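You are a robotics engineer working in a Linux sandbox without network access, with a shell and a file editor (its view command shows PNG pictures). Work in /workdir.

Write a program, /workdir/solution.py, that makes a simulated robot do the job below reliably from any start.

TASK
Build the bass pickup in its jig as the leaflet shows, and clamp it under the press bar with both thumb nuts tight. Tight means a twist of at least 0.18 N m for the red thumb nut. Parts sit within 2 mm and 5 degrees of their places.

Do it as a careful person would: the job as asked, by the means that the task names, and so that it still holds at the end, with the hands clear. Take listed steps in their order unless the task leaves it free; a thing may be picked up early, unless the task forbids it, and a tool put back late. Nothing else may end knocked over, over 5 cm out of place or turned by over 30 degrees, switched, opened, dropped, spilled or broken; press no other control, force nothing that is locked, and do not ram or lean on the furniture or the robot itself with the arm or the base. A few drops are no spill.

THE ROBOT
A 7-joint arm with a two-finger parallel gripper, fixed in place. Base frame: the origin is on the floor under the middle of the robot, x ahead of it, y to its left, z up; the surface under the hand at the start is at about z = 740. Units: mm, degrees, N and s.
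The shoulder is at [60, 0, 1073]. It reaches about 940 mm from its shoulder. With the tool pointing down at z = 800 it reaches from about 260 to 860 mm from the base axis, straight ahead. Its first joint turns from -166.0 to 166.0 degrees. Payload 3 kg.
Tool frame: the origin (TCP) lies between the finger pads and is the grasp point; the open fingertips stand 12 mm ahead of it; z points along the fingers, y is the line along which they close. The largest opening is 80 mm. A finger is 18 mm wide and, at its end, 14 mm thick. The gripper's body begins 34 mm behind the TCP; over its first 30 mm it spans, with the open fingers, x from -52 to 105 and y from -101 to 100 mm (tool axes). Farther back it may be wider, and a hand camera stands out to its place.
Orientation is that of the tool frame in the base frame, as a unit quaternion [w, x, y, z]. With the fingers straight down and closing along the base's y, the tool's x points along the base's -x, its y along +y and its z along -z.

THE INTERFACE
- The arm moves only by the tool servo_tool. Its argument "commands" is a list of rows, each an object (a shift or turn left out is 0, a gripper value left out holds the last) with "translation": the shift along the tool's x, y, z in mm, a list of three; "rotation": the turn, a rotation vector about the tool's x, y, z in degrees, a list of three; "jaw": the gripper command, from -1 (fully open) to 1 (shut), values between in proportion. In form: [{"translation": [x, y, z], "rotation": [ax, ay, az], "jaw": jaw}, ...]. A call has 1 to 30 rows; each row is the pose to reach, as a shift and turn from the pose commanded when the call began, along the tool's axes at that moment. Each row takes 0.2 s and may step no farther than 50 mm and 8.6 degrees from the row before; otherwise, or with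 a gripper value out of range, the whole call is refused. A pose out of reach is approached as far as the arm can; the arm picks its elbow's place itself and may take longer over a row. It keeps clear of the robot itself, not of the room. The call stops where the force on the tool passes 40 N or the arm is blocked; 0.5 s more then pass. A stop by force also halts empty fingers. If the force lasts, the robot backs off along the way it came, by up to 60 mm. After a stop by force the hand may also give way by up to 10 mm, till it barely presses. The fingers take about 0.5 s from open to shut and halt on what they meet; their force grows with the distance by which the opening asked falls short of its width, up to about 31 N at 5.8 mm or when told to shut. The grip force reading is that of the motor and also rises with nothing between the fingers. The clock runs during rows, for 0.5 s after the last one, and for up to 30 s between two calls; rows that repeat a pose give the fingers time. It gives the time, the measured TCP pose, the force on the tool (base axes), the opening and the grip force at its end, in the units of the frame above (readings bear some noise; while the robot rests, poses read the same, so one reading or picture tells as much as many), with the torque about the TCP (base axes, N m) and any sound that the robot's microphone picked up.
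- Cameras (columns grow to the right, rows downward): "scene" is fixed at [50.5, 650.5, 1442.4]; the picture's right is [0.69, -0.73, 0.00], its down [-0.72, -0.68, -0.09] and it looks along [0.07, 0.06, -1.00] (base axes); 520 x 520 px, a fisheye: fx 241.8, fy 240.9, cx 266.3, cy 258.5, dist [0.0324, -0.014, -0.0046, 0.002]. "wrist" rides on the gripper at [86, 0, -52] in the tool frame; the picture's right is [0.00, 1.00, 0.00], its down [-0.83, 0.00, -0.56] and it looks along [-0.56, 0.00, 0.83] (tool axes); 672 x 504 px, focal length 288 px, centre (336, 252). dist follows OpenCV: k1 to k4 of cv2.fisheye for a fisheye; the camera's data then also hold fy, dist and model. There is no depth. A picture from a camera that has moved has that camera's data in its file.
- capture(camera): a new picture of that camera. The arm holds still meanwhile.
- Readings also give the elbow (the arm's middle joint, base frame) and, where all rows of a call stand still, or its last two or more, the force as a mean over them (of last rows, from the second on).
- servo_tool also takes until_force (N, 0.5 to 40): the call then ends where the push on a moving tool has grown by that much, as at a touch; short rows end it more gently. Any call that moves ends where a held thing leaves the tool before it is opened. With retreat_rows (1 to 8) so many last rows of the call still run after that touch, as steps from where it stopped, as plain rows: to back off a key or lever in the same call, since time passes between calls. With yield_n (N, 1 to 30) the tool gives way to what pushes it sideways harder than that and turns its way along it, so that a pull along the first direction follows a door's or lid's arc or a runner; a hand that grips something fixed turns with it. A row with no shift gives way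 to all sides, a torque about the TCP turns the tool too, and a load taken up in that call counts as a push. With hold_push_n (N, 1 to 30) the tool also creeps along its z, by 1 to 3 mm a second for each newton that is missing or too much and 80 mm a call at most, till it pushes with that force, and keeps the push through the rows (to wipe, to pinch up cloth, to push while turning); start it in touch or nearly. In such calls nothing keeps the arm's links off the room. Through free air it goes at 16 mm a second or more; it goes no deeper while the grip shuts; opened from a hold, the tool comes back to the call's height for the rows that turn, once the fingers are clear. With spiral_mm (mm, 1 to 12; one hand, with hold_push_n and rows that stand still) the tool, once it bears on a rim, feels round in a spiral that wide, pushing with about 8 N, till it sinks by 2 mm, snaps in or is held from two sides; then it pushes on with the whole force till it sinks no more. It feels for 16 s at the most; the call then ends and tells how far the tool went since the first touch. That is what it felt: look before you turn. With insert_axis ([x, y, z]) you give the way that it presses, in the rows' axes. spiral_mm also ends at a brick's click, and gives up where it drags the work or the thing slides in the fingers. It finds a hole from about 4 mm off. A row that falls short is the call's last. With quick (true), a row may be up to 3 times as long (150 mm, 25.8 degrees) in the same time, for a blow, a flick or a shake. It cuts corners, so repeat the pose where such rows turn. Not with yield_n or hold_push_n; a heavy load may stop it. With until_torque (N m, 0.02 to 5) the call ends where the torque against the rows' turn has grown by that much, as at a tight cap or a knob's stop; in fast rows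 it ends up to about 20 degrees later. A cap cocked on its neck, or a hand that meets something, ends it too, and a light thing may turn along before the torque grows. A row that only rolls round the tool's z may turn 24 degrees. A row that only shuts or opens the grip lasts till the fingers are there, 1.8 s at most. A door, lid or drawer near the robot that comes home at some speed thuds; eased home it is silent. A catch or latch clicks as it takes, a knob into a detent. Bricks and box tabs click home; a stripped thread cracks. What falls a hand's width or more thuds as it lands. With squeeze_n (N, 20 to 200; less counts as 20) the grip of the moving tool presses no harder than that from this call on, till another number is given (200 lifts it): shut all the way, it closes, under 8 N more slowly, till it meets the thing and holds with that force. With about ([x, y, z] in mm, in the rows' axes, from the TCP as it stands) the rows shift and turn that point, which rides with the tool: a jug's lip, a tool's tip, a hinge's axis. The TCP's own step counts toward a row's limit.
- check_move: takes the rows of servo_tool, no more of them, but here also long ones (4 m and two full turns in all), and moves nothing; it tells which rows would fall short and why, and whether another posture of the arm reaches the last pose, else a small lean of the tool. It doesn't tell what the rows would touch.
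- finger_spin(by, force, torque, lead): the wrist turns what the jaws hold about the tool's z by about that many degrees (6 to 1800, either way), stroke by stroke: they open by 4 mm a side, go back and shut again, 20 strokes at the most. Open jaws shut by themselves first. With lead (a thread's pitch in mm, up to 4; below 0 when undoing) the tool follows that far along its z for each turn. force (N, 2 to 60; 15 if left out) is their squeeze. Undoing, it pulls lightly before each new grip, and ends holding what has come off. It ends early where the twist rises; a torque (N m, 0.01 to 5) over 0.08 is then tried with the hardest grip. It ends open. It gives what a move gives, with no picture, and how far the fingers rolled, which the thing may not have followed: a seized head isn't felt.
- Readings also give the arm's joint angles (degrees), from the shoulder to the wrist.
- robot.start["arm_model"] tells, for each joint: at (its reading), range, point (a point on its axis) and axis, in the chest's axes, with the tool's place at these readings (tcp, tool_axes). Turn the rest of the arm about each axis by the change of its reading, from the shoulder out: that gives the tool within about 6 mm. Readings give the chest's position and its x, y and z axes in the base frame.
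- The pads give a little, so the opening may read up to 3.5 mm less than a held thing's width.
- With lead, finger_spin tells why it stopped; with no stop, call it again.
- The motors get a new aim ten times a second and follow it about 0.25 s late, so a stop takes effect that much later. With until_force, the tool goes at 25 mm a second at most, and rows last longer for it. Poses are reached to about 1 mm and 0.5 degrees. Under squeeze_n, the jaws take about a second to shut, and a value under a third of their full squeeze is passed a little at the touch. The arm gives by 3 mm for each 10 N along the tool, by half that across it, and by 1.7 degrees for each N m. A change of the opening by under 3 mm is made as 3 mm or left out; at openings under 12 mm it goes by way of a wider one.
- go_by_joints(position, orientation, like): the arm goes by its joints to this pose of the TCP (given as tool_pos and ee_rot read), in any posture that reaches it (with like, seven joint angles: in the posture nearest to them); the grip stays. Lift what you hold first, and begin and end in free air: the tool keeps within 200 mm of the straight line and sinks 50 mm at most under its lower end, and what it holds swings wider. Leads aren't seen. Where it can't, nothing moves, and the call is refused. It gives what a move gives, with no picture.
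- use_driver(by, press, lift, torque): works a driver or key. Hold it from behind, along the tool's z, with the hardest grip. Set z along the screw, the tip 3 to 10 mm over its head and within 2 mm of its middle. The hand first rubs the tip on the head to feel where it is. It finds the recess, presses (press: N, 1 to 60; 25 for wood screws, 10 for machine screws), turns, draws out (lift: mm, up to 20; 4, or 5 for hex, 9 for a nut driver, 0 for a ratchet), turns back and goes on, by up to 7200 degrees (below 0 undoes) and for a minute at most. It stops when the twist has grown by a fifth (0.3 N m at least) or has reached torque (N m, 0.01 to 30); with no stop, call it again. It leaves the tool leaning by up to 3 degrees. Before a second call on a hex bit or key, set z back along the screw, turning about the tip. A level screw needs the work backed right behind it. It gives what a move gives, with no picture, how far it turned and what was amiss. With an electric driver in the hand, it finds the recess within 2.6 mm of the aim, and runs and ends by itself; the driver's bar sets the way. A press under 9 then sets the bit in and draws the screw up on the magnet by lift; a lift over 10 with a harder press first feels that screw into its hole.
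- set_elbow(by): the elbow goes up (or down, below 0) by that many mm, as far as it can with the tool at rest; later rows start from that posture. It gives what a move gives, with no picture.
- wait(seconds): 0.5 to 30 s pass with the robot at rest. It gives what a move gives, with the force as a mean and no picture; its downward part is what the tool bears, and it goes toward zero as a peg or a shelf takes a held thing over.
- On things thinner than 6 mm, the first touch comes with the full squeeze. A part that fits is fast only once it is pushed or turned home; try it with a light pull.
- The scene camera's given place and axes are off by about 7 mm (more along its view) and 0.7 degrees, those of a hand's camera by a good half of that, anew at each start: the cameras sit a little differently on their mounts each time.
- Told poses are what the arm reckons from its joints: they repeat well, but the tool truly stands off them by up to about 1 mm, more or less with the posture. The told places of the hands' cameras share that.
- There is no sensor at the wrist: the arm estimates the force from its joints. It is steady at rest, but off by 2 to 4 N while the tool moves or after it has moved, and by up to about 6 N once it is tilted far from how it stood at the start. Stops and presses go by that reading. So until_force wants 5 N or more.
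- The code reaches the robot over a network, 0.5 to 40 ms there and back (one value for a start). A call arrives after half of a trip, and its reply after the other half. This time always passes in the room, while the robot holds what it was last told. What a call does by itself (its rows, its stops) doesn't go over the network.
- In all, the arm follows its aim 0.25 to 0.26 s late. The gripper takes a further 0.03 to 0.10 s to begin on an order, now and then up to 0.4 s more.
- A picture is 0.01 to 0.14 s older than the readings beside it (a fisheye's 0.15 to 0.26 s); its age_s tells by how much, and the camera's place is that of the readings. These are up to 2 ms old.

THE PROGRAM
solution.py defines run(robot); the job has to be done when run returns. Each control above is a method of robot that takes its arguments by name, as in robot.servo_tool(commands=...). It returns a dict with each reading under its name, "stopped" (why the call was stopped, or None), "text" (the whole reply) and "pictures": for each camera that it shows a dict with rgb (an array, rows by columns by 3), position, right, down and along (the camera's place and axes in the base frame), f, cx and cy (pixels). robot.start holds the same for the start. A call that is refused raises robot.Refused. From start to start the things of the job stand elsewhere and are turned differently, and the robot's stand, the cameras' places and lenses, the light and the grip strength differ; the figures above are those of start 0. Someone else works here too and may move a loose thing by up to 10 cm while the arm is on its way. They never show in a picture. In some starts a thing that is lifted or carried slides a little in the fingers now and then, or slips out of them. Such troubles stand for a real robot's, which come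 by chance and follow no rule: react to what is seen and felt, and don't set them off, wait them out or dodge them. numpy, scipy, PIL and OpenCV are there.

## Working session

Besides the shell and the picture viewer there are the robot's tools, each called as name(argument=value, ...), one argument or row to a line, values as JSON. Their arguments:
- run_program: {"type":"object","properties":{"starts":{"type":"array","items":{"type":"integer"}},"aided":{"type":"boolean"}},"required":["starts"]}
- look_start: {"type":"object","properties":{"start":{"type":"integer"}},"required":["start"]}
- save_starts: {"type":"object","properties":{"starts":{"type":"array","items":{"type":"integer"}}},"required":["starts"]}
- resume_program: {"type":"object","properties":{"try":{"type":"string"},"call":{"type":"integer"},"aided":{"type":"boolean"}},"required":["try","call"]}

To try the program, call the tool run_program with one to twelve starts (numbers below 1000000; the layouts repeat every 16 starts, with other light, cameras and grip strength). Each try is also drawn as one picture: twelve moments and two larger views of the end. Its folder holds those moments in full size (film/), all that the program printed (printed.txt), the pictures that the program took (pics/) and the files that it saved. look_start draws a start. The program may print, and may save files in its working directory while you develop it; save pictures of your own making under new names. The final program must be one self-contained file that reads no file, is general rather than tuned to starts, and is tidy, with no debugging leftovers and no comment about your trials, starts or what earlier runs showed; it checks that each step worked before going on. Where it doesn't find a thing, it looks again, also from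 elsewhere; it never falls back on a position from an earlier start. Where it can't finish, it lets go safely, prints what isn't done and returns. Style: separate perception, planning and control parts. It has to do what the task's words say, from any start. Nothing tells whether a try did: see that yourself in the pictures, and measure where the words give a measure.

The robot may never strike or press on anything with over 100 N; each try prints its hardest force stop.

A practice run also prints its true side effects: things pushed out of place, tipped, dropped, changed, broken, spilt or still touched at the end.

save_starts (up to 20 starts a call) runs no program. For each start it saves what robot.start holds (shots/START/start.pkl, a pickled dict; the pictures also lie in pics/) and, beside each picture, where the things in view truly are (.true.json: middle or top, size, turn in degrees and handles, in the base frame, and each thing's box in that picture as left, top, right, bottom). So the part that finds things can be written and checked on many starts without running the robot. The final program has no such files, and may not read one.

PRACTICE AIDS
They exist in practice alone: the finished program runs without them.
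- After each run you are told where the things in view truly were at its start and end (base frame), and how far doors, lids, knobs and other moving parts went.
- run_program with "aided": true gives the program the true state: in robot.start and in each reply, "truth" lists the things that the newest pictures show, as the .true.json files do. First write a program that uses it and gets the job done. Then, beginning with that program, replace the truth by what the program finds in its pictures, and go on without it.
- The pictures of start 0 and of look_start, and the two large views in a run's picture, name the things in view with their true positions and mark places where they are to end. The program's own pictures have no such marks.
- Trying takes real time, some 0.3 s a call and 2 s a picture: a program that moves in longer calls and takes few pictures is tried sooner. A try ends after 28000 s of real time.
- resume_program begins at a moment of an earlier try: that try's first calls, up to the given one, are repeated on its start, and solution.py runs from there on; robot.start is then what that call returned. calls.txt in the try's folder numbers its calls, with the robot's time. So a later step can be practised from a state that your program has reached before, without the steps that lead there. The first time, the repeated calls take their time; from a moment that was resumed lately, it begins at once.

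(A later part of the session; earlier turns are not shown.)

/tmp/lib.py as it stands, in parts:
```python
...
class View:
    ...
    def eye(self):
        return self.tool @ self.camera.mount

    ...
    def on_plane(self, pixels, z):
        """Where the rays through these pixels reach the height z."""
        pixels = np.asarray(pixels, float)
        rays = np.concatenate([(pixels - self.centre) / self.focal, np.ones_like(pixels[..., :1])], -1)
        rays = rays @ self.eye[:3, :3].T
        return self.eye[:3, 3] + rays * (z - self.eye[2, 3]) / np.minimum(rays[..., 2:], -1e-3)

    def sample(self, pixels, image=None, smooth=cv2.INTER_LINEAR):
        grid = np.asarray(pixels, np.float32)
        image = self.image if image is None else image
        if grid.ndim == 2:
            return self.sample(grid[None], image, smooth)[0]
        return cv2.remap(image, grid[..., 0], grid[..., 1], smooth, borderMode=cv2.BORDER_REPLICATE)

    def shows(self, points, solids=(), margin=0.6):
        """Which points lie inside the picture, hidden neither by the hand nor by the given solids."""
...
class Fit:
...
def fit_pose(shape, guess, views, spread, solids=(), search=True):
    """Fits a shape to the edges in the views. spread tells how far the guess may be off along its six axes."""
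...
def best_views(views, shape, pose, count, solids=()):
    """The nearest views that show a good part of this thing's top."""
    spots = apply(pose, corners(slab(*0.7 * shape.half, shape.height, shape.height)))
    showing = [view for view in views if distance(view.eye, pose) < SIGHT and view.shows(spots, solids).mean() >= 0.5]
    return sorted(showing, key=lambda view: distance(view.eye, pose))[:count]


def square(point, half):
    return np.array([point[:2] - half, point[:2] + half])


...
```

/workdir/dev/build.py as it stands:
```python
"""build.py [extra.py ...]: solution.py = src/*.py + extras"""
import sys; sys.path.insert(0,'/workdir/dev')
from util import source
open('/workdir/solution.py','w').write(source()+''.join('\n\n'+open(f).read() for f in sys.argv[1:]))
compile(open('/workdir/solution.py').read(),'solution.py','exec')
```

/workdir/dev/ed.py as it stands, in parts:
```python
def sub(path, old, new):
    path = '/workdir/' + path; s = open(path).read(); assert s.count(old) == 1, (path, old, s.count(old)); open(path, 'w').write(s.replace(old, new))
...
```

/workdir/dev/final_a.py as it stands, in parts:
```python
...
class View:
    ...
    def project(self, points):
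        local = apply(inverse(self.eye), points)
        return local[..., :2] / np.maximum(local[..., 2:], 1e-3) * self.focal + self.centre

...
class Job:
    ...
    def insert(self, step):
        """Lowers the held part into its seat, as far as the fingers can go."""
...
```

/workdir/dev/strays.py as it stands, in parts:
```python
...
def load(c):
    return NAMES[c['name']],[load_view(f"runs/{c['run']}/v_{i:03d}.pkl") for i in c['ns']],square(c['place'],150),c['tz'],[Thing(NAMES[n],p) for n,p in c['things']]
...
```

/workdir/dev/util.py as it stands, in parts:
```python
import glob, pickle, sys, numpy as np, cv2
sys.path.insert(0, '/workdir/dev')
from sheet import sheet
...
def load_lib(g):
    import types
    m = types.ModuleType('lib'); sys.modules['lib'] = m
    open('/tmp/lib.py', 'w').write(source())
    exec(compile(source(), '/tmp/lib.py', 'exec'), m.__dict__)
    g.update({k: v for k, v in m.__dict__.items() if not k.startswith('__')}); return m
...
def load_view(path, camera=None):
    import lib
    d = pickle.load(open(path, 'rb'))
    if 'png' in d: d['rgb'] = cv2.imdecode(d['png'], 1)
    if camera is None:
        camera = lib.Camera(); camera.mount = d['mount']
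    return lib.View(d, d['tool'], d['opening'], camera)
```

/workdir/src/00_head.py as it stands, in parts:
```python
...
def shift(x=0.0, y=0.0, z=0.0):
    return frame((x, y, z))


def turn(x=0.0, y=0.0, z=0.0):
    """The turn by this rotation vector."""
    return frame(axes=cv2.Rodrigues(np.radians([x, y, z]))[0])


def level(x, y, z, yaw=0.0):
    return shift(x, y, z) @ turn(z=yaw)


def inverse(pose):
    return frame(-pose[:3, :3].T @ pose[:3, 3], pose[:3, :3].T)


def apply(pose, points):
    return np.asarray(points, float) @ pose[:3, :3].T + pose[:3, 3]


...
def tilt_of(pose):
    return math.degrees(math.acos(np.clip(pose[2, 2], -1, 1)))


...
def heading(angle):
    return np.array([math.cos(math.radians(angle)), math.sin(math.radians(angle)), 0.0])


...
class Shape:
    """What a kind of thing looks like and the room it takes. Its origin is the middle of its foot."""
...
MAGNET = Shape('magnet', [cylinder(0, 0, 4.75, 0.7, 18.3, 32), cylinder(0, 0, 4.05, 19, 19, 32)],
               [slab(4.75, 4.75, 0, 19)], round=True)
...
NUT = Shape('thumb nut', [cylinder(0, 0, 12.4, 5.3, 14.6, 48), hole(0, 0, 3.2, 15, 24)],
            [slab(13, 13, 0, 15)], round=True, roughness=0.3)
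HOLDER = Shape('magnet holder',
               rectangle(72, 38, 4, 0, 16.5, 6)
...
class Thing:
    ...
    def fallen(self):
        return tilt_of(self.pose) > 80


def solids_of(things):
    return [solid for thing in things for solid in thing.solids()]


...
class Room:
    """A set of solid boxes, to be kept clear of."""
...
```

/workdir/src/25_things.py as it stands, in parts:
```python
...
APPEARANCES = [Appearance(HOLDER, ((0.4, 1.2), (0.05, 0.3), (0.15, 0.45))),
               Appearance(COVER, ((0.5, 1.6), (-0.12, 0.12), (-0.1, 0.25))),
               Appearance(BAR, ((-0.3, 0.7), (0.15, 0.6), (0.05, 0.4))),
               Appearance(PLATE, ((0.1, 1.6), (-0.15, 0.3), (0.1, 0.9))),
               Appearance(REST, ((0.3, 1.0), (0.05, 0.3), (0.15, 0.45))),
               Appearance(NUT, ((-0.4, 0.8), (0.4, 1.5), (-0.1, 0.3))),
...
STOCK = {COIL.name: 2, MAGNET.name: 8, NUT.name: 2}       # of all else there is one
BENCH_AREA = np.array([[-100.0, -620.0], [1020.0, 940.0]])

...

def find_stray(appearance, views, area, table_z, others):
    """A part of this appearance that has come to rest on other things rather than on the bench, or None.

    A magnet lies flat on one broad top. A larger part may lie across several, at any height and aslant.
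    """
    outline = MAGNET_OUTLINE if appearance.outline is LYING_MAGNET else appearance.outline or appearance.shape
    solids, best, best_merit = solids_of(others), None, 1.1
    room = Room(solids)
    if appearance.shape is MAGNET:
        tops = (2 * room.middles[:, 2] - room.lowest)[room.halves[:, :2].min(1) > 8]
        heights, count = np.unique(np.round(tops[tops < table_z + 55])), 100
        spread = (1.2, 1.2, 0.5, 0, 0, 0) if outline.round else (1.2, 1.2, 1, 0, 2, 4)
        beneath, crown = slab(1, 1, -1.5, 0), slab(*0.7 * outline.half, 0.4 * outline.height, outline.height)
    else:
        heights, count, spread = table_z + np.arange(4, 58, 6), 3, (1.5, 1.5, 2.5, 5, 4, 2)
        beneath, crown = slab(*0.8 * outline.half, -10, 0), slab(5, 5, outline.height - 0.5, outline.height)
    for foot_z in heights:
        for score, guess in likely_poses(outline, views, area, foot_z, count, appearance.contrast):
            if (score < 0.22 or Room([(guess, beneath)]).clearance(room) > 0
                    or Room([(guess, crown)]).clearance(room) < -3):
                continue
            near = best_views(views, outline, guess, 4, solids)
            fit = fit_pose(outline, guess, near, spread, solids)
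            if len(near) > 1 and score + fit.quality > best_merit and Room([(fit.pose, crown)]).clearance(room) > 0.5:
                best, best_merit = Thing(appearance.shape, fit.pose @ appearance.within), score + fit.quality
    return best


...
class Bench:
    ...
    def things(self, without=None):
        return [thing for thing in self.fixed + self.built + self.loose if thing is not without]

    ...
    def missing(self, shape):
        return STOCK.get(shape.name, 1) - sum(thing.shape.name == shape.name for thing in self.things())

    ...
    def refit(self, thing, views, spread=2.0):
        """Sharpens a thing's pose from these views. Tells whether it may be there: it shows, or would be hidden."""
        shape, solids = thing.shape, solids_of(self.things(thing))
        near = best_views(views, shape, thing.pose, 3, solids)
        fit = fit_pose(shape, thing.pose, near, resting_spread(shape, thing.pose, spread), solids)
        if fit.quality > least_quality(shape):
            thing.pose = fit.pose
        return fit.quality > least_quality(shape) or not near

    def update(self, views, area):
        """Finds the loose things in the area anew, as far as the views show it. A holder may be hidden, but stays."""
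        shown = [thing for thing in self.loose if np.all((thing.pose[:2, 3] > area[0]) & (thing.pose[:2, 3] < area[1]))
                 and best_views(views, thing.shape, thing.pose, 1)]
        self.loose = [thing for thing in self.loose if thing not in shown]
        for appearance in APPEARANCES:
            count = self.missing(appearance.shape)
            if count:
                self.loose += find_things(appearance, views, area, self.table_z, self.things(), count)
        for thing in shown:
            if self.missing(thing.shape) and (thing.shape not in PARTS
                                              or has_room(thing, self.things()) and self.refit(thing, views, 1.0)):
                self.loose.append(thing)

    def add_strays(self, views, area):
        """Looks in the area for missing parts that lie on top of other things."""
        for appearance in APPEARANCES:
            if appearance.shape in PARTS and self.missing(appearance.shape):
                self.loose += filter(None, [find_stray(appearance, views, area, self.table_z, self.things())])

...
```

resume_program(
  try="044_start170",
  call=1,
  aided=true,
)

```text
start 170: the program crashed; ended at 428 s after 215 calls; force stops 0; side effects: none; picture: runs/046_start170/film.png
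truly, at the start (base frame, mm): brass baseplate middle [714.0, 425.0, 746.0], turned -30.0 degrees; wound coil middle [697.0, 304.0, 747.0], turned -174.0 degrees; wound coil middle [732.0, 233.0, 747.0], turned -38.0 degrees; rod magnet middle [741.0, -103.0, 749.0], turned 27.0 degrees; rod magnet middle [633.0, -244.0, 749.0], turned 23.0 degrees; rod magnet middle [559.0, 138.0, 749.0], turned -42.0 degrees; rod magnet middle [674.0, -44.0, 749.0], turned 55.0 degrees; rod magnet middle [472.0, 178.0, 749.0], turned -48.0 degrees; rod magnet middle [544.0, 24.0, 749.0], turned 139.0 degrees; rod magnet middle [406.0, -103.0, 749.0], turned 67.0 degrees; pickup cover shell middle [570.0, 434.0, 748.0], turned -143.0 degrees; press bar middle [810.0, -241.0, 746.0], turned -9.0 degrees; red thumb nut middle [446.0, -282.0, 747.0], turned 177.0 degrees; red thumb nut middle [750.0, 10.0, 747.0], turned -13.0 degrees; plate rest middle [585.0, 300.0, 745.0], turned -90.0 degrees; magnet holder middle [610.0, -125.0, 748.0], turned -90.0 degrees
truly, at the end (base frame, mm): 
yaw 60
{'name': 'red thumb nut', 'centre': [446.0, -282.0, 747.0], 'size': [26.0, 26.0, 15.0], 'yaw': 177.0, 'tilt': 0, 'foot_top_z': [740.0, 755.0]}
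tip 0 -49 31 0.0 width 25.1 -> 90 [488.0, -273.0, 753.0] 150.0
tip 90 -49 31 0.0 width 25.0 -> 180 [492.0, -269.0, 747.0] 123.0
tip 180 -49 31 0.0 width 25.1 -> 90 [486.0, -272.0, 753.0] 151.0
tip 90 -49 31 0.0 width 24.6 -> 0 [489.0, -273.0, 747.0] 164.0
tip 0 -49 31 0.0 width 24.4 -> 90 [487.0, -273.0, 753.0] 150.0
Traceback (most recent call last):
  File "solution.py", line 2007, in run
    t = tip(t, YAW, -49, 31); record(t, 'tip')
  File "solution.py", line 2003, in tip
    u = truth(place); print('tip', tilt, lean0, lean1, drop, 'width %.1f' % width, '->', u['tilt'], u['centre'], u['yaw'], flush=True)
  File "solution.py", line 1984, in truth
    return min(ts, key=lambda t: math.dist(t['centre'][:2], near))
ValueError: min() iterable argument is empty
```

```bash
cd /workdir; python3 dev/build.py; cmp solution.py dev/final_a.py && echo restored
```

```text
restored
```

```bash
cd /workdir; cmp solution.py dev/final_a.py && echo "solution is final_a"; tail -22 runs/046_start170/log.txt | grep -v '^ *File\|^ *[~^]\|Traceback' | cut -c1-230 | head -12; python3 - <<'EOF'
import sys; sys.path.insert(0,'dev')
from util import *; m=load_lib(globals())
notes = pickle.load(open('runs/046_start170/notes.pkl','rb')); ims=[]
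for n in notes[1:5]:
    print(n['truth']['tilt'], n['far'], n['close'])
    for k in (list(n['far'])[:3] + list(n['close']) + [n['far'][0]]*3)[:6]:
        v=load_view(f'runs/046_start170/v_{k:03d}.pkl'); h=45; c=np.clip(v.project(np.array(n['truth']['centre'])),[h,h],[672-h,504-h]).astype(int)
        ims.append(cv2.resize(v.image[c[1]-h:c[1]+h,c[0]-h:c[0]+h].astype(np.uint8),(180,180),interpolation=cv2.INTER_CUBIC))
sheet_ = np.vstack([np.hstack(ims[i:i+6]) for i in range(0,len(ims),6)])[...,::-1]
import glob
last = cv2.resize(cv2.imread(sorted(glob.glob('runs/046_start170/pics/*wrist.png'))[-1]), (480, 360))
cv2.imwrite('view/a.png', np.hstack([sheet_, np.vstack([last, 0*last])]))
EOF
```

```text
solution is final_a
     * t219 [ 486.5 -277.9  754.9] F [1. 0. 2.] o 25.0 ["stopped in row 19: the force on the tool changed by as much as was asked; the commanded pose now lies on the row's line, as far along as the tool got"]
  -> 4.1
 lower(27, 2.0) #123
  -> 0.20
 lower(20) #128
     * t266 [ 486.5 -277.6  758.8] F [-2.4  1.4  0.9] o 25.1 ["stopped in row 16: the force on the tool changed by as much as was asked; the commanded pose now lies on the row's line, as far along as the tool got"]
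  -> 8.3
 lower(27, 2.0) #149
  -> 0.10
 lower(20) #154
     * t319 [ 484.8 -278.2  755.5] F [-0.3  2.   2.9] o 24.6 ["stopped in row 19: the force on the tool changed by as much as was asked; the commanded pose now lies on the row's line, as far along as the tool got"]
  -> 4.3
90 range(32, 36) range(36, 39)
180 range(39, 43) range(43, 46)
90 range(46, 50) range(50, 53)
0 range(53, 57) range(57, 60)
```

View /workdir/view/a.png

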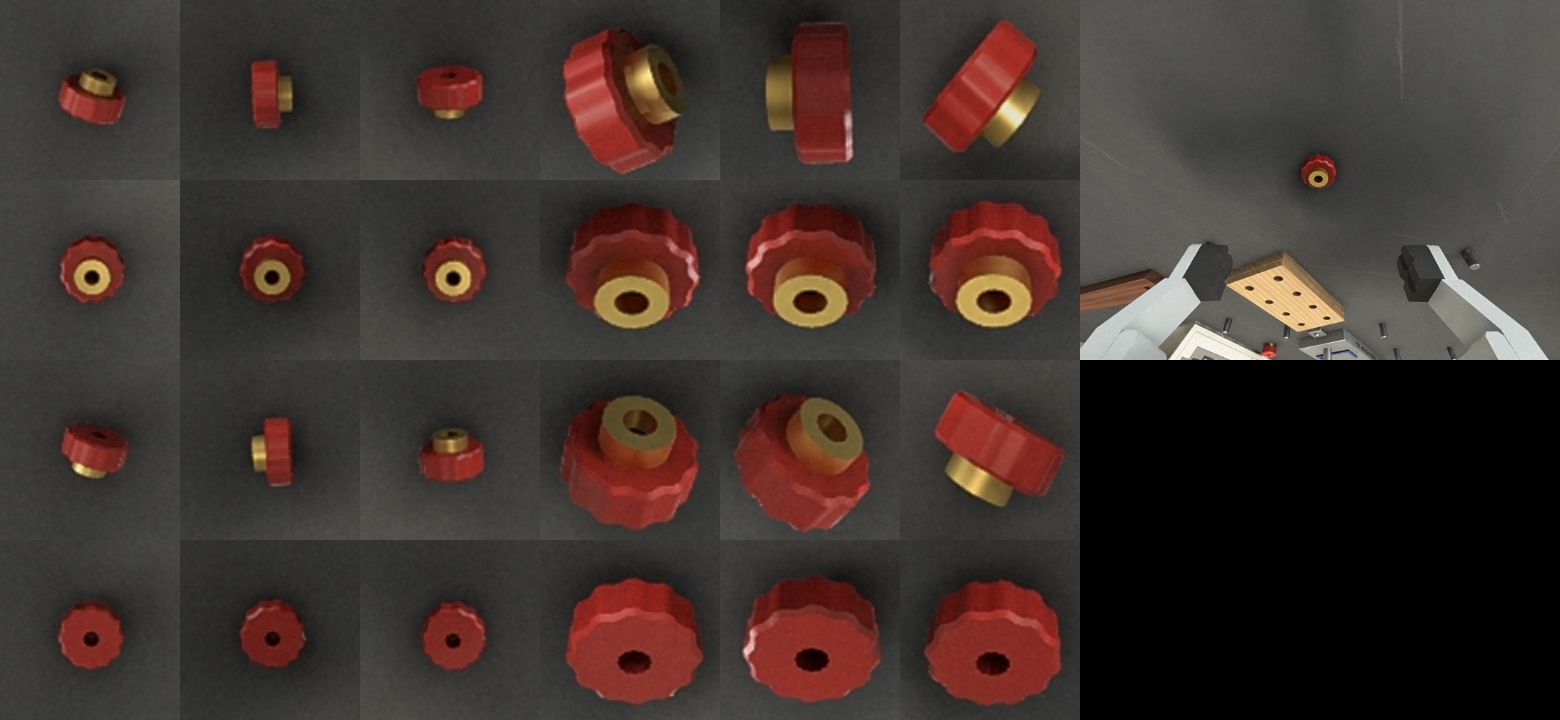

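```bash
cd /workdir; cp -r src dev/src_a; grep -n "fallen" src/*.py | cut -c1-110 | wc -l; python3 - <<'EOF'
import sys; sys.path.insert(0,'/workdir/dev')
from ed import *
# ---- model
p='src/00_head.py'
sub(p, """HOLDER = Shape('magnet holder',""", """NUT_HULLS = [np.array([radius * heading(angle) + (0, 0, z) for angle in range(0, 360, 20) for z in heights])
             for radius, heights in ((12.7, (5.2, 14.8)), (7.0, (0, 5.2)))]      # its red head and its brass collar
NUT_HEAD = (0, 0, 10)             # the middle of that head
NUT_TILTS = (0, 48, 90, 180)      # a nut rests upright, on the edges of collar and head, on its rim or upside down
HOLDER = Shape('magnet holder',""")
sub(p, """        return tilt_of(self.pose) > 80

""", """        return self.shape is MAGNET and tilt_of(self.pose) > 80

    @property
    def tipped(self):
        return self.shape is NUT and tilt_of(self.pose) > 30


def nut_floor(pose):
    return apply(pose, np.vstack(NUT_HULLS))[:, 2].min()


def tilted_nut(tilt):
    \"\"\"The pose of a nut that is tilted toward x and touches the level of the origin, with its head over it.\"\"\"
    pose = turn(y=tilt) @ inverse(shift(*NUT_HEAD))
    return shift(z=-nut_floor(pose)) @ pose

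""")
# ---- perception
p='src/25_things.py'
sub(p, """def find_stray(appearance,""", '''@functools.lru_cache(32)
def paint(view):
    """For each pixel, 1 where it is as red as a nut's head, 2 where it is as yellow as its collar, and else 0."""
    tints = -np.diff(np.log(view.image + 10), axis=2)
    tints -= np.median(tints, axis=(0, 1))
    return np.where(tints[..., 1] > 0.3, 2, tints[..., 0] > 0.55).astype(np.uint8)


class NutPicture:
    """The red and yellow that a view shows on a level patch round a point."""
    REACH, PITCH = 32.0, 0.7

    def __init__(self, view, point, solids):
        steps = np.arange(-self.REACH, self.REACH, self.PITCH)
        grid = point + np.stack(np.meshgrid(steps, steps, [0]), -1)[:, :, 0]
        self.eye, self.corner = view.eye[:3, 3], grid[0, 0]
        self.seen, self.shown = view.sample(view.project(grid), paint(view), cv2.INTER_NEAREST), view.shows(grid, solids)

    def likeness(self, pose):
        """How well that agrees with a nut at this pose, from 0 to 1."""
        drawn, collar_nearer = np.zeros_like(self.seen), apply(inverse(pose), self.eye)[2] < 5
        for colour in (1, 2) if collar_nearer else (2, 1):
            rays = apply(pose, NUT_HULLS[colour - 1]) - self.eye
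            cells = (self.eye + rays * (self.corner[2] - self.eye[2]) / rays[:, 2:] - self.corner)[:, :2] / self.PITCH
            cv2.fillConvexPoly(drawn, cv2.convexHull(np.rint(16 * cells).astype(np.int32)), colour, shift=4)
        counted = self.shown & ((drawn > 0) | (self.seen == 1))
        return (drawn == self.seen)[counted].sum() / (counted.sum() + 30)


def fit_nut(guess, views, solids):
    """Fits a nut by its colours, in whichever way it rests. Unless another way fits clearly better, it is upright."""
    head, floor = apply(guess, NUT_HEAD), nut_floor(guess)
    pictures = [NutPicture(view, head, solids) for view in views]

    def climb(tilt, yaw):
        @functools.cache
        def fit_at(x, y, turned):
            pose = level(head[0] + x, head[1] + y, floor, yaw + 4 * turned) @ resting
            return Fit(pose, np.mean([picture.likeness(pose) for picture in pictures]))

        resting, place, axes = tilted_nut(tilt), np.zeros(3), np.eye(3)[:3 if tilt % 180 else 2]
        for step in (4, 4, 4, 2, 2, 2, 1, 1, 1, 0.5, 0.5):
            place = max(place + step * np.vstack([np.zeros(3), axes, -axes]), key=lambda at: fit_at(*at).quality)
        return fit_at(*place)

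    yaw = math.degrees(math.atan2(-guess[0, 1], guess[1, 1]))
    fits = [climb(tilt, yaw + more) for tilt in NUT_TILTS for more in range(0, 360, 60 if tilt % 180 else 360)]
    return max(fits, key=lambda fit: fit.quality + 0.06 * (fit is fits[0]))


def find_tipped_nut(views, area, foot_z, others):
    """A nut in the area that has tipped over on this level, or None."""
    solids, tried = solids_of(others), []
    for view in views:
        _, _, boxes, middles = cv2.connectedComponentsWithStats(np.uint8(paint(view) == 1))
        for pixels, point in zip(boxes[1:, cv2.CC_STAT_AREA], view.on_plane(middles[1:], foot_z + 10)):
            size = pixels * (math.dist(point, view.eye[:3, 3]) / view.focal) ** 2
            if (100 < size < 1500 and np.all((point[:2] > area[0]) & (point[:2] < area[1]))
                    and all(math.dist(point, other) > 8 for other in tried)):
                tried.append(point)
                guess = level(*point[:2], foot_z)
                near = best_views(views, NUT, guess, 3)
                fit = fit_nut(guess, near, solids) if len(near) > 1 else Fit(guess)
                if fit.quality > NUT_LIKENESS and Thing(NUT, fit.pose).tipped:
                    return Thing(NUT, fit.pose)
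    return None


def broad_tops(things, table_z):
    """The heights of the tops on which a small part can come to rest."""
    room = Room(solids_of(things))
    tops = (2 * room.middles[:, 2] - room.lowest)[room.halves[:, :2].min(1) > 8]
    return np.unique(np.round(tops[tops < table_z + 55]))


def find_stray(appearance,''')
sub(p, """        tops = (2 * room.middles[:, 2] - room.lowest)[room.halves[:, :2].min(1) > 8]
        heights, count = np.unique(np.round(tops[tops < table_z + 55])), 100
""", """        heights, count = broad_tops(others, table_z), 100
""")
sub(p, """BENCH_AREA = np""", """NUT_LIKENESS = 0.65               # the least agreement in colours that tells how a nut lies
BENCH_AREA = np""")
sub(p, """        near = best_views(views, shape, thing.pose, 3, solids)
        fit = fit_pose(shape, thing.pose, near, resting_spread""", """        near = best_views(views, shape, thing.pose, 3, solids)
        if shape is NUT and near:
            fit = fit_nut(thing.pose, near, solids)
            if thing.tipped or fit.quality > NUT_LIKENESS and Thing(NUT, fit.pose).tipped:
                thing.pose = fit.pose if fit.quality > NUT_LIKENESS else thing.pose
                return fit.quality > NUT_LIKENESS
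        fit = fit_pose(shape, thing.pose, near, resting_spread""")
sub(p, """        self.loose = [thing for thing in self.loose if thing not in shown]
        for appearance in APPEARANCES:""", """        self.loose = [thing for thing in self.loose if thing not in shown]
        self.add_tipped_nuts(views, area, self.table_z)
        for appearance in APPEARANCES:""")
sub(p, """    def add_strays(self, views, area):
        \"\"\"Looks in the area for missing parts that lie on top of other things.\"\"\"
""", """    def add_tipped_nuts(self, views, area, foot_z):
        for nut in itertools.islice(find_tipped_nuts(views, area, foot_z, self.things()), self.missing(NUT)):
            self.loose.append(nut)

    def add_strays(self, views, area):
        \"\"\"Looks in the area for missing parts that lie on top of other things.\"\"\"
        for foot_z in broad_tops(self.things(), self.table_z):
            self.add_tipped_nuts(views, area, foot_z)
""")
sub(p, """def find_tipped_nut(views, area, foot_z, others):
    \"\"\"A nut in the area that has tipped over on this level, or None.\"\"\"
    solids, tried = solids_of(others), []
""", """def find_tipped_nuts(views, area, foot_z, others):
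    \"\"\"Yields the nuts in the area that have tipped over on this level.\"\"\"
    solids, tried = solids_of(others), []
    heads = [apply(thing.pose, NUT_HEAD) for thing in others if thing.shape is NUT]
""")
sub(p, """                if fit.quality > NUT_LIKENESS and Thing(NUT, fit.pose).tipped:
                    return Thing(NUT, fit.pose)
    return None
""", """                nut, head = Thing(NUT, fit.pose), apply(fit.pose, NUT_HEAD)
                if fit.quality > NUT_LIKENESS and nut.tipped and all(math.dist(head, other) > 15 for other in heads):
                    heads.append(head)
                    yield nut
""")
sub(p, """        for nut in itertools.islice(find_tipped_nuts(views, area, foot_z, self.things()), self.missing(NUT)):
            self.loose.append(nut)
""", """        self.loose += itertools.islice(find_tipped_nuts(views, area, foot_z, self.things()), self.missing(NUT))
""")
EOF
cat > dev/t43.py <<'EOF'
import sys, time; sys.path.insert(0,'dev')
from util import *; m=load_lib(globals()); np.set_printoptions(precision=1, suppress=True, linewidth=200)
run = sys.argv[1]
notes = pickle.load(open(f'runs/{run}/notes.pkl','rb')); tz = pickle.load(open(f'runs/{run}/bench.pkl','rb'))['table_z']
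def show(f): return f'{f.quality:.2f} t{tilt_of(f.pose):.0f} {apply(f.pose, (0,0,7.5)) - c} y{math.degrees(math.atan2(-f.pose[0,1], f.pose[1,1])):.0f}'
for n in notes:
    c = np.array(n['truth']['centre']); far = [load_view(f'runs/{run}/v_{k:03d}.pkl') for k in n['far']]; close = [load_view(f'runs/{run}/v_{k:03d}.pkl') for k in n['close']]
    t = time.process_time(); found = list(find_tipped_nuts(far, square(c, 150), tz, [Thing(HOLDER, level(0, 0, 0))])); t = time.process_time() - t
    print('tilt', n['truth']['tilt'], 'found', [show(Fit(x.pose)) for x in found], f'{t:.1f}s')
    guess = level(c[0] + 3, c[1] - 2, tz); t = time.process_time()
    print('   far', show(fit_nut(guess, far[:3], [])), '| close', [show(fit_nut(guess, [v], [])) for v in close], f'{time.process_time() - t:.1f}s')
EOF
python3 dev/t43.py 046_start170
```

```text
17
tilt 0 found [] 0.2s
   far 0.88 t0 [-0.5  0.   0.5] y-0 | close ['0.92 t0 [-0.5  0.5  0.5] y-0', '0.87 t0 [0.  0.  0.5] y-0', '0.86 t0 [0.  0.5 0.5] y-0'] 0.4s
tilt 90 found ['0.00 t90 [-0.2 -0.4 -0.3] y-118'] 0.2s
   far 0.86 t90 [ 0.2 -0.3 -0.3] y-120 | close ['0.84 t90 [ 0.4 -0.9 -0.3] y-124', '0.86 t90 [-0.2  0.2 -0.3] y-120', '0.87 t90 [-0.2 -0.3 -0.3] y-120'] 0.4s
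tilt 180 found ['0.00 t180 [-0.2  0.1  0.3] y-0'] 0.4s
   far 0.79 t180 [-0.5  0.   0.3] y-0 | close ['0.87 t180 [-0.5  0.5  0.3] y-0', '0.87 t180 [-0.5  0.   0.3] y-0', '0.88 t180 [0.  0.5 0.3] y-0'] 0.4s
tilt 90 found ['0.00 t90 [-0.   0.5 -0.3] y60'] 0.2s
   far 0.84 t90 [ 0.2  0.3 -0.3] y60 | close ['0.88 t90 [-0.2 -0.2 -0.3] y62', '0.88 t90 [ 0.2 -0.1 -0.3] y58', '0.87 t90 [ 0.3 -0.2 -0.3] y62'] 0.4s
tilt 0 found [] 0.2s
   far 0.90 t0 [0.  0.  0.5] y-0 | close ['0.91 t0 [-0.5  0.5  0.5] y-0', '0.88 t0 [0.5 1.  0.5] y-0', '0.92 t0 [0.  0.5 0.5] y-0'] 0.4s
tilt 90 found ['0.00 t90 [-0.2 -0.  -0.3] y-120'] 0.2s
   far 0.85 t90 [-0.2 -0.3 -0.3] y-120 | close ['0.89 t0 [ 2.   1.  -5.5] y-0', '0.88 t90 [-0.3  0.2 -0.3] y-118', '0.88 t90 [-0.2  0.1 -0.3] y-122'] 0.4s
```

```bash
cd /workdir && ls -la . src dev | head -120 && wc -l src/*.py && cmp solution.py dev/final_a.py && echo same
```

```text
.:
total 128
drwxr-xr-x   9 agent agent  4096 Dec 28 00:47 .
drwxr-xr-x  22 root  root   4096 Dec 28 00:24 ..
drwxr-xr-x   3 agent agent  4096 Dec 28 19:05 dev
drwxr-xr-x   2 agent agent  4096 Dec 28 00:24 pics
drwxr-xr-x 193 agent agent  4096 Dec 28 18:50 runs
drwxr-xr-x  18 agent agent  4096 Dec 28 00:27 shots
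-rw-r--r--   1 agent agent 93466 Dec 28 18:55 solution.py
drwxr-xr-x   2 agent agent  4096 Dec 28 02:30 src
drwxr-xr-x   3 agent agent  4096 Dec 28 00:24 start0
drwxr-xr-x   2 agent agent  4096 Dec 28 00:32 view

dev:
total 600
drwxr-xr-x 3 agent agent  4096 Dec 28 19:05 .
drwxr-xr-x 9 agent agent  4096 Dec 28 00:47 ..
-rw-r--r-- 1 agent agent   793 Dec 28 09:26 at.py
-rw-r--r-- 1 agent agent  2405 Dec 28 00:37 base.py
-rw-r--r-- 1 agent agent   301 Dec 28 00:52 build.py
-rw-r--r-- 1 agent agent  7866 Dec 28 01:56 cal16.pkl
-rw-r--r-- 1 agent agent  4658 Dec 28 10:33 dbg.py
-rwxr-xr-x 1 agent agent   363 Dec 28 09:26 dl.sh
-rw-r--r-- 1 agent agent  2090 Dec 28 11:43 drop.py
-rw-r--r-- 1 agent agent   431 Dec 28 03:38 ed.py
-rw-r--r-- 1 agent agent 93466 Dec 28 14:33 final_a.py
-rw-r--r-- 1 agent agent 93466 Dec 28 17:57 final_b.py
-rw-r--r-- 1 agent agent  1109 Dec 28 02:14 inv.py
-rw-r--r-- 1 agent agent 25214 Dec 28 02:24 inv0.pkl
-rw-r--r-- 1 agent agent 25214 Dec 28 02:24 inv1.pkl
-rw-r--r-- 1 agent agent   540 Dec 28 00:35 kin.py
-rwxr-xr-x 1 agent agent   615 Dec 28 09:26 lg.sh
-rw-r--r-- 1 agent agent   697 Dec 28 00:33 m1.py
-rw-r--r-- 1 agent agent  1571 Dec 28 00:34 m2.py
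-rw-r--r-- 1 agent agent  2078 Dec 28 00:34 m3.py
-rw-r--r-- 1 agent agent  2396 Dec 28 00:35 m4.py
-rw-r--r-- 1 agent agent  1216 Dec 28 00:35 m5.py
-rw-r--r-- 1 agent agent  6581 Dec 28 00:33 met.py
-rw-r--r-- 1 agent agent  2412 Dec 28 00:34 par0.pkl
-rw-r--r-- 1 agent agent   822 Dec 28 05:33 rebuild.py
-rw-r--r-- 1 agent agent  1340 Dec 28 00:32 sheet.py
-rw-r--r-- 1 agent agent   847 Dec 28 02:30 show.py
-rw-r--r-- 1 agent agent  4259 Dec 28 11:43 sim.py
-rw-r--r-- 1 agent agent   689 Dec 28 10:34 slips.py
drwxr-xr-x 2 agent agent  4096 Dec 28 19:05 src_a
-rw-r--r-- 1 agent agent  1827 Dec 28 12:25 stock.py
-rw-r--r-- 1 agent agent  2129 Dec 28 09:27 strays.py
-rw-r--r-- 1 agent agent  1028 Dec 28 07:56 surv.py
-rw-r--r-- 1 agent agent  1470 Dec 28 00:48 t1.py
-rw-r--r-- 1 agent agent   167 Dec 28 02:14 t10.py
-rw-r--r-- 1 agent agent  2369 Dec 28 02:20 t11.py
-rw-r--r-- 1 agent agent   839 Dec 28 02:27 t12.py
-rw-r--r-- 1 agent agent   788 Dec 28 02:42 t13.py
-rw-r--r-- 1 agent agent   626 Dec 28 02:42 t14.py
-rw-r--r-- 1 agent agent  1015 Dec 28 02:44 t15.py
-rw-r--r-- 1 agent agent   642 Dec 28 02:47 t16.py
-rw-r--r-- 1 agent agent  1051 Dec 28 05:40 t17.py
-rw-r--r-- 1 agent agent   278 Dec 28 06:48 t18.py
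-rw-r--r-- 1 agent agent  1585 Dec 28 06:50 t19.py
-rw-r--r-- 1 agent agent  1132 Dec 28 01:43 t2.py
-rw-r--r-- 1 agent agent   633 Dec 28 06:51 t20.py
-rw-r--r-- 1 agent agent  1406 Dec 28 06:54 t21.py
-rw-r--r-- 1 agent agent  1167 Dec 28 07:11 t22.py
-rw-r--r-- 1 agent agent  1035 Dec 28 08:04 t23.py
-rw-r--r-- 1 agent agent  1523 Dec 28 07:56 t24.py
-rw-r--r-- 1 agent agent  1583 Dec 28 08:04 t25.py
-rw-r--r-- 1 agent agent  1265 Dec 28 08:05 t26.py
-rw-r--r-- 1 agent agent   402 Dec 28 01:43 t3.py
-rw-r--r-- 1 agent agent  2233 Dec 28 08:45 t30.py
-rw-r--r-- 1 agent agent  1657 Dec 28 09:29 t31.py
-rw-r--r-- 1 agent agent   816 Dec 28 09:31 t32.py
-rw-r--r-- 1 agent agent   742 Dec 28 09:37 t33.py
-rw-r--r-- 1 agent agent   934 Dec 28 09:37 t34.py
-rw-r--r-- 1 agent agent   849 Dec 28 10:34 t35.py
-rw-r--r-- 1 agent agent  1509 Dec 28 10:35 t36.py
-rw-r--r-- 1 agent agent   919 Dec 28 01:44 t4.py
-rw-r--r-- 1 agent agent   374 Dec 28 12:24 t40.py
-rw-r--r-- 1 agent agent   790 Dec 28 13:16 t41.py
-rw-r--r-- 1 agent agent   729 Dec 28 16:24 t42.py
-rw-r--r-- 1 agent agent  1090 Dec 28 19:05 t43.py
-rw-r--r-- 1 agent agent   976 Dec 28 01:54 t5.py
-rw-r--r-- 1 agent agent  1517 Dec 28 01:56 t6.py
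-rw-r--r-- 1 agent agent  1219 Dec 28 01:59 t7.py
-rw-r--r-- 1 agent agent  1533 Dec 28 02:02 t8.py
-rw-r--r-- 1 agent agent  1243 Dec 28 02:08 t9.py
-rw-r--r-- 1 agent agent   944 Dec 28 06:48 top.py
-rw-r--r-- 1 agent agent   305 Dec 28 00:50 truth.py
-rw-r--r-- 1 agent agent  1741 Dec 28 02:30 util.py
-rw-r--r-- 1 agent agent  4286 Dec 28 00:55 x1.py
-rw-r--r-- 1 agent agent  2217 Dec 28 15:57 x10.py
-rw-r--r-- 1 agent agent  2728 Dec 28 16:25 x11.py
-rw-r--r-- 1 agent agent  2690 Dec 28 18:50 x12.py
-rw-r--r-- 1 agent agent  1073 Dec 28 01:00 x2.py
-rw-r--r-- 1 agent agent  1139 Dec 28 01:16 x3.py
-rw-r--r-- 1 agent agent  1389 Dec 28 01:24 x4.py
-rw-r--r-- 1 agent agent  1068 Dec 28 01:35 x5.py
-rw-r--r-- 1 agent agent  1559 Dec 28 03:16 x6.py
-rw-r--r-- 1 agent agent  1734 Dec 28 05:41 x7.py
-rw-r--r-- 1 agent agent  1455 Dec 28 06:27 x8.py
-rw-r--r-- 1 agent agent  1687 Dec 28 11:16 x9.py
-rw-r--r-- 1 agent agent   735 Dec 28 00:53 x_survey.py
-rw-r--r-- 1 agent agent  1611 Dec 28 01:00 xlib.py
-rw-r--r-- 1 agent agent  4387 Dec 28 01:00 xpick.py

src:
total 124
drwxr-xr-x 2 agent agent  4096 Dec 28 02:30 .
drwxr-xr-x 9 agent agent  4096 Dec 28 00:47 ..
-rw-r--r-- 1 agent agent 13543 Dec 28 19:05 00_head.py
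-rw-r--r-- 1 agent agent 10788 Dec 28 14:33 10_fit.py
-rw-r--r-- 1 agent agent  9432 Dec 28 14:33 20_find.py
-rw-r--r-- 1 agent agent 14945 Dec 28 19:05 25_things.py
-rw-r--r-- 1 agent agent  4160 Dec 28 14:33 30_reach.py
-rw-r--r-- 1 agent agent 19504 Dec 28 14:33 40_plan.py
-rw-r--r-- 1 agent agent  5077 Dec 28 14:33 50_arm.py
-rw-r--r-- 1 agent agent 21606 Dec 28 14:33 60_job.py
  341 src/00_head.py
  206 src/10_fit.py
  165 src/20_find.py
  271 src/25_things.py
   87 src/30_reach.py
  354 src/40_plan.py
  121 src/50_arm.py
  449 src/60_job.py
 1994 total
same
```

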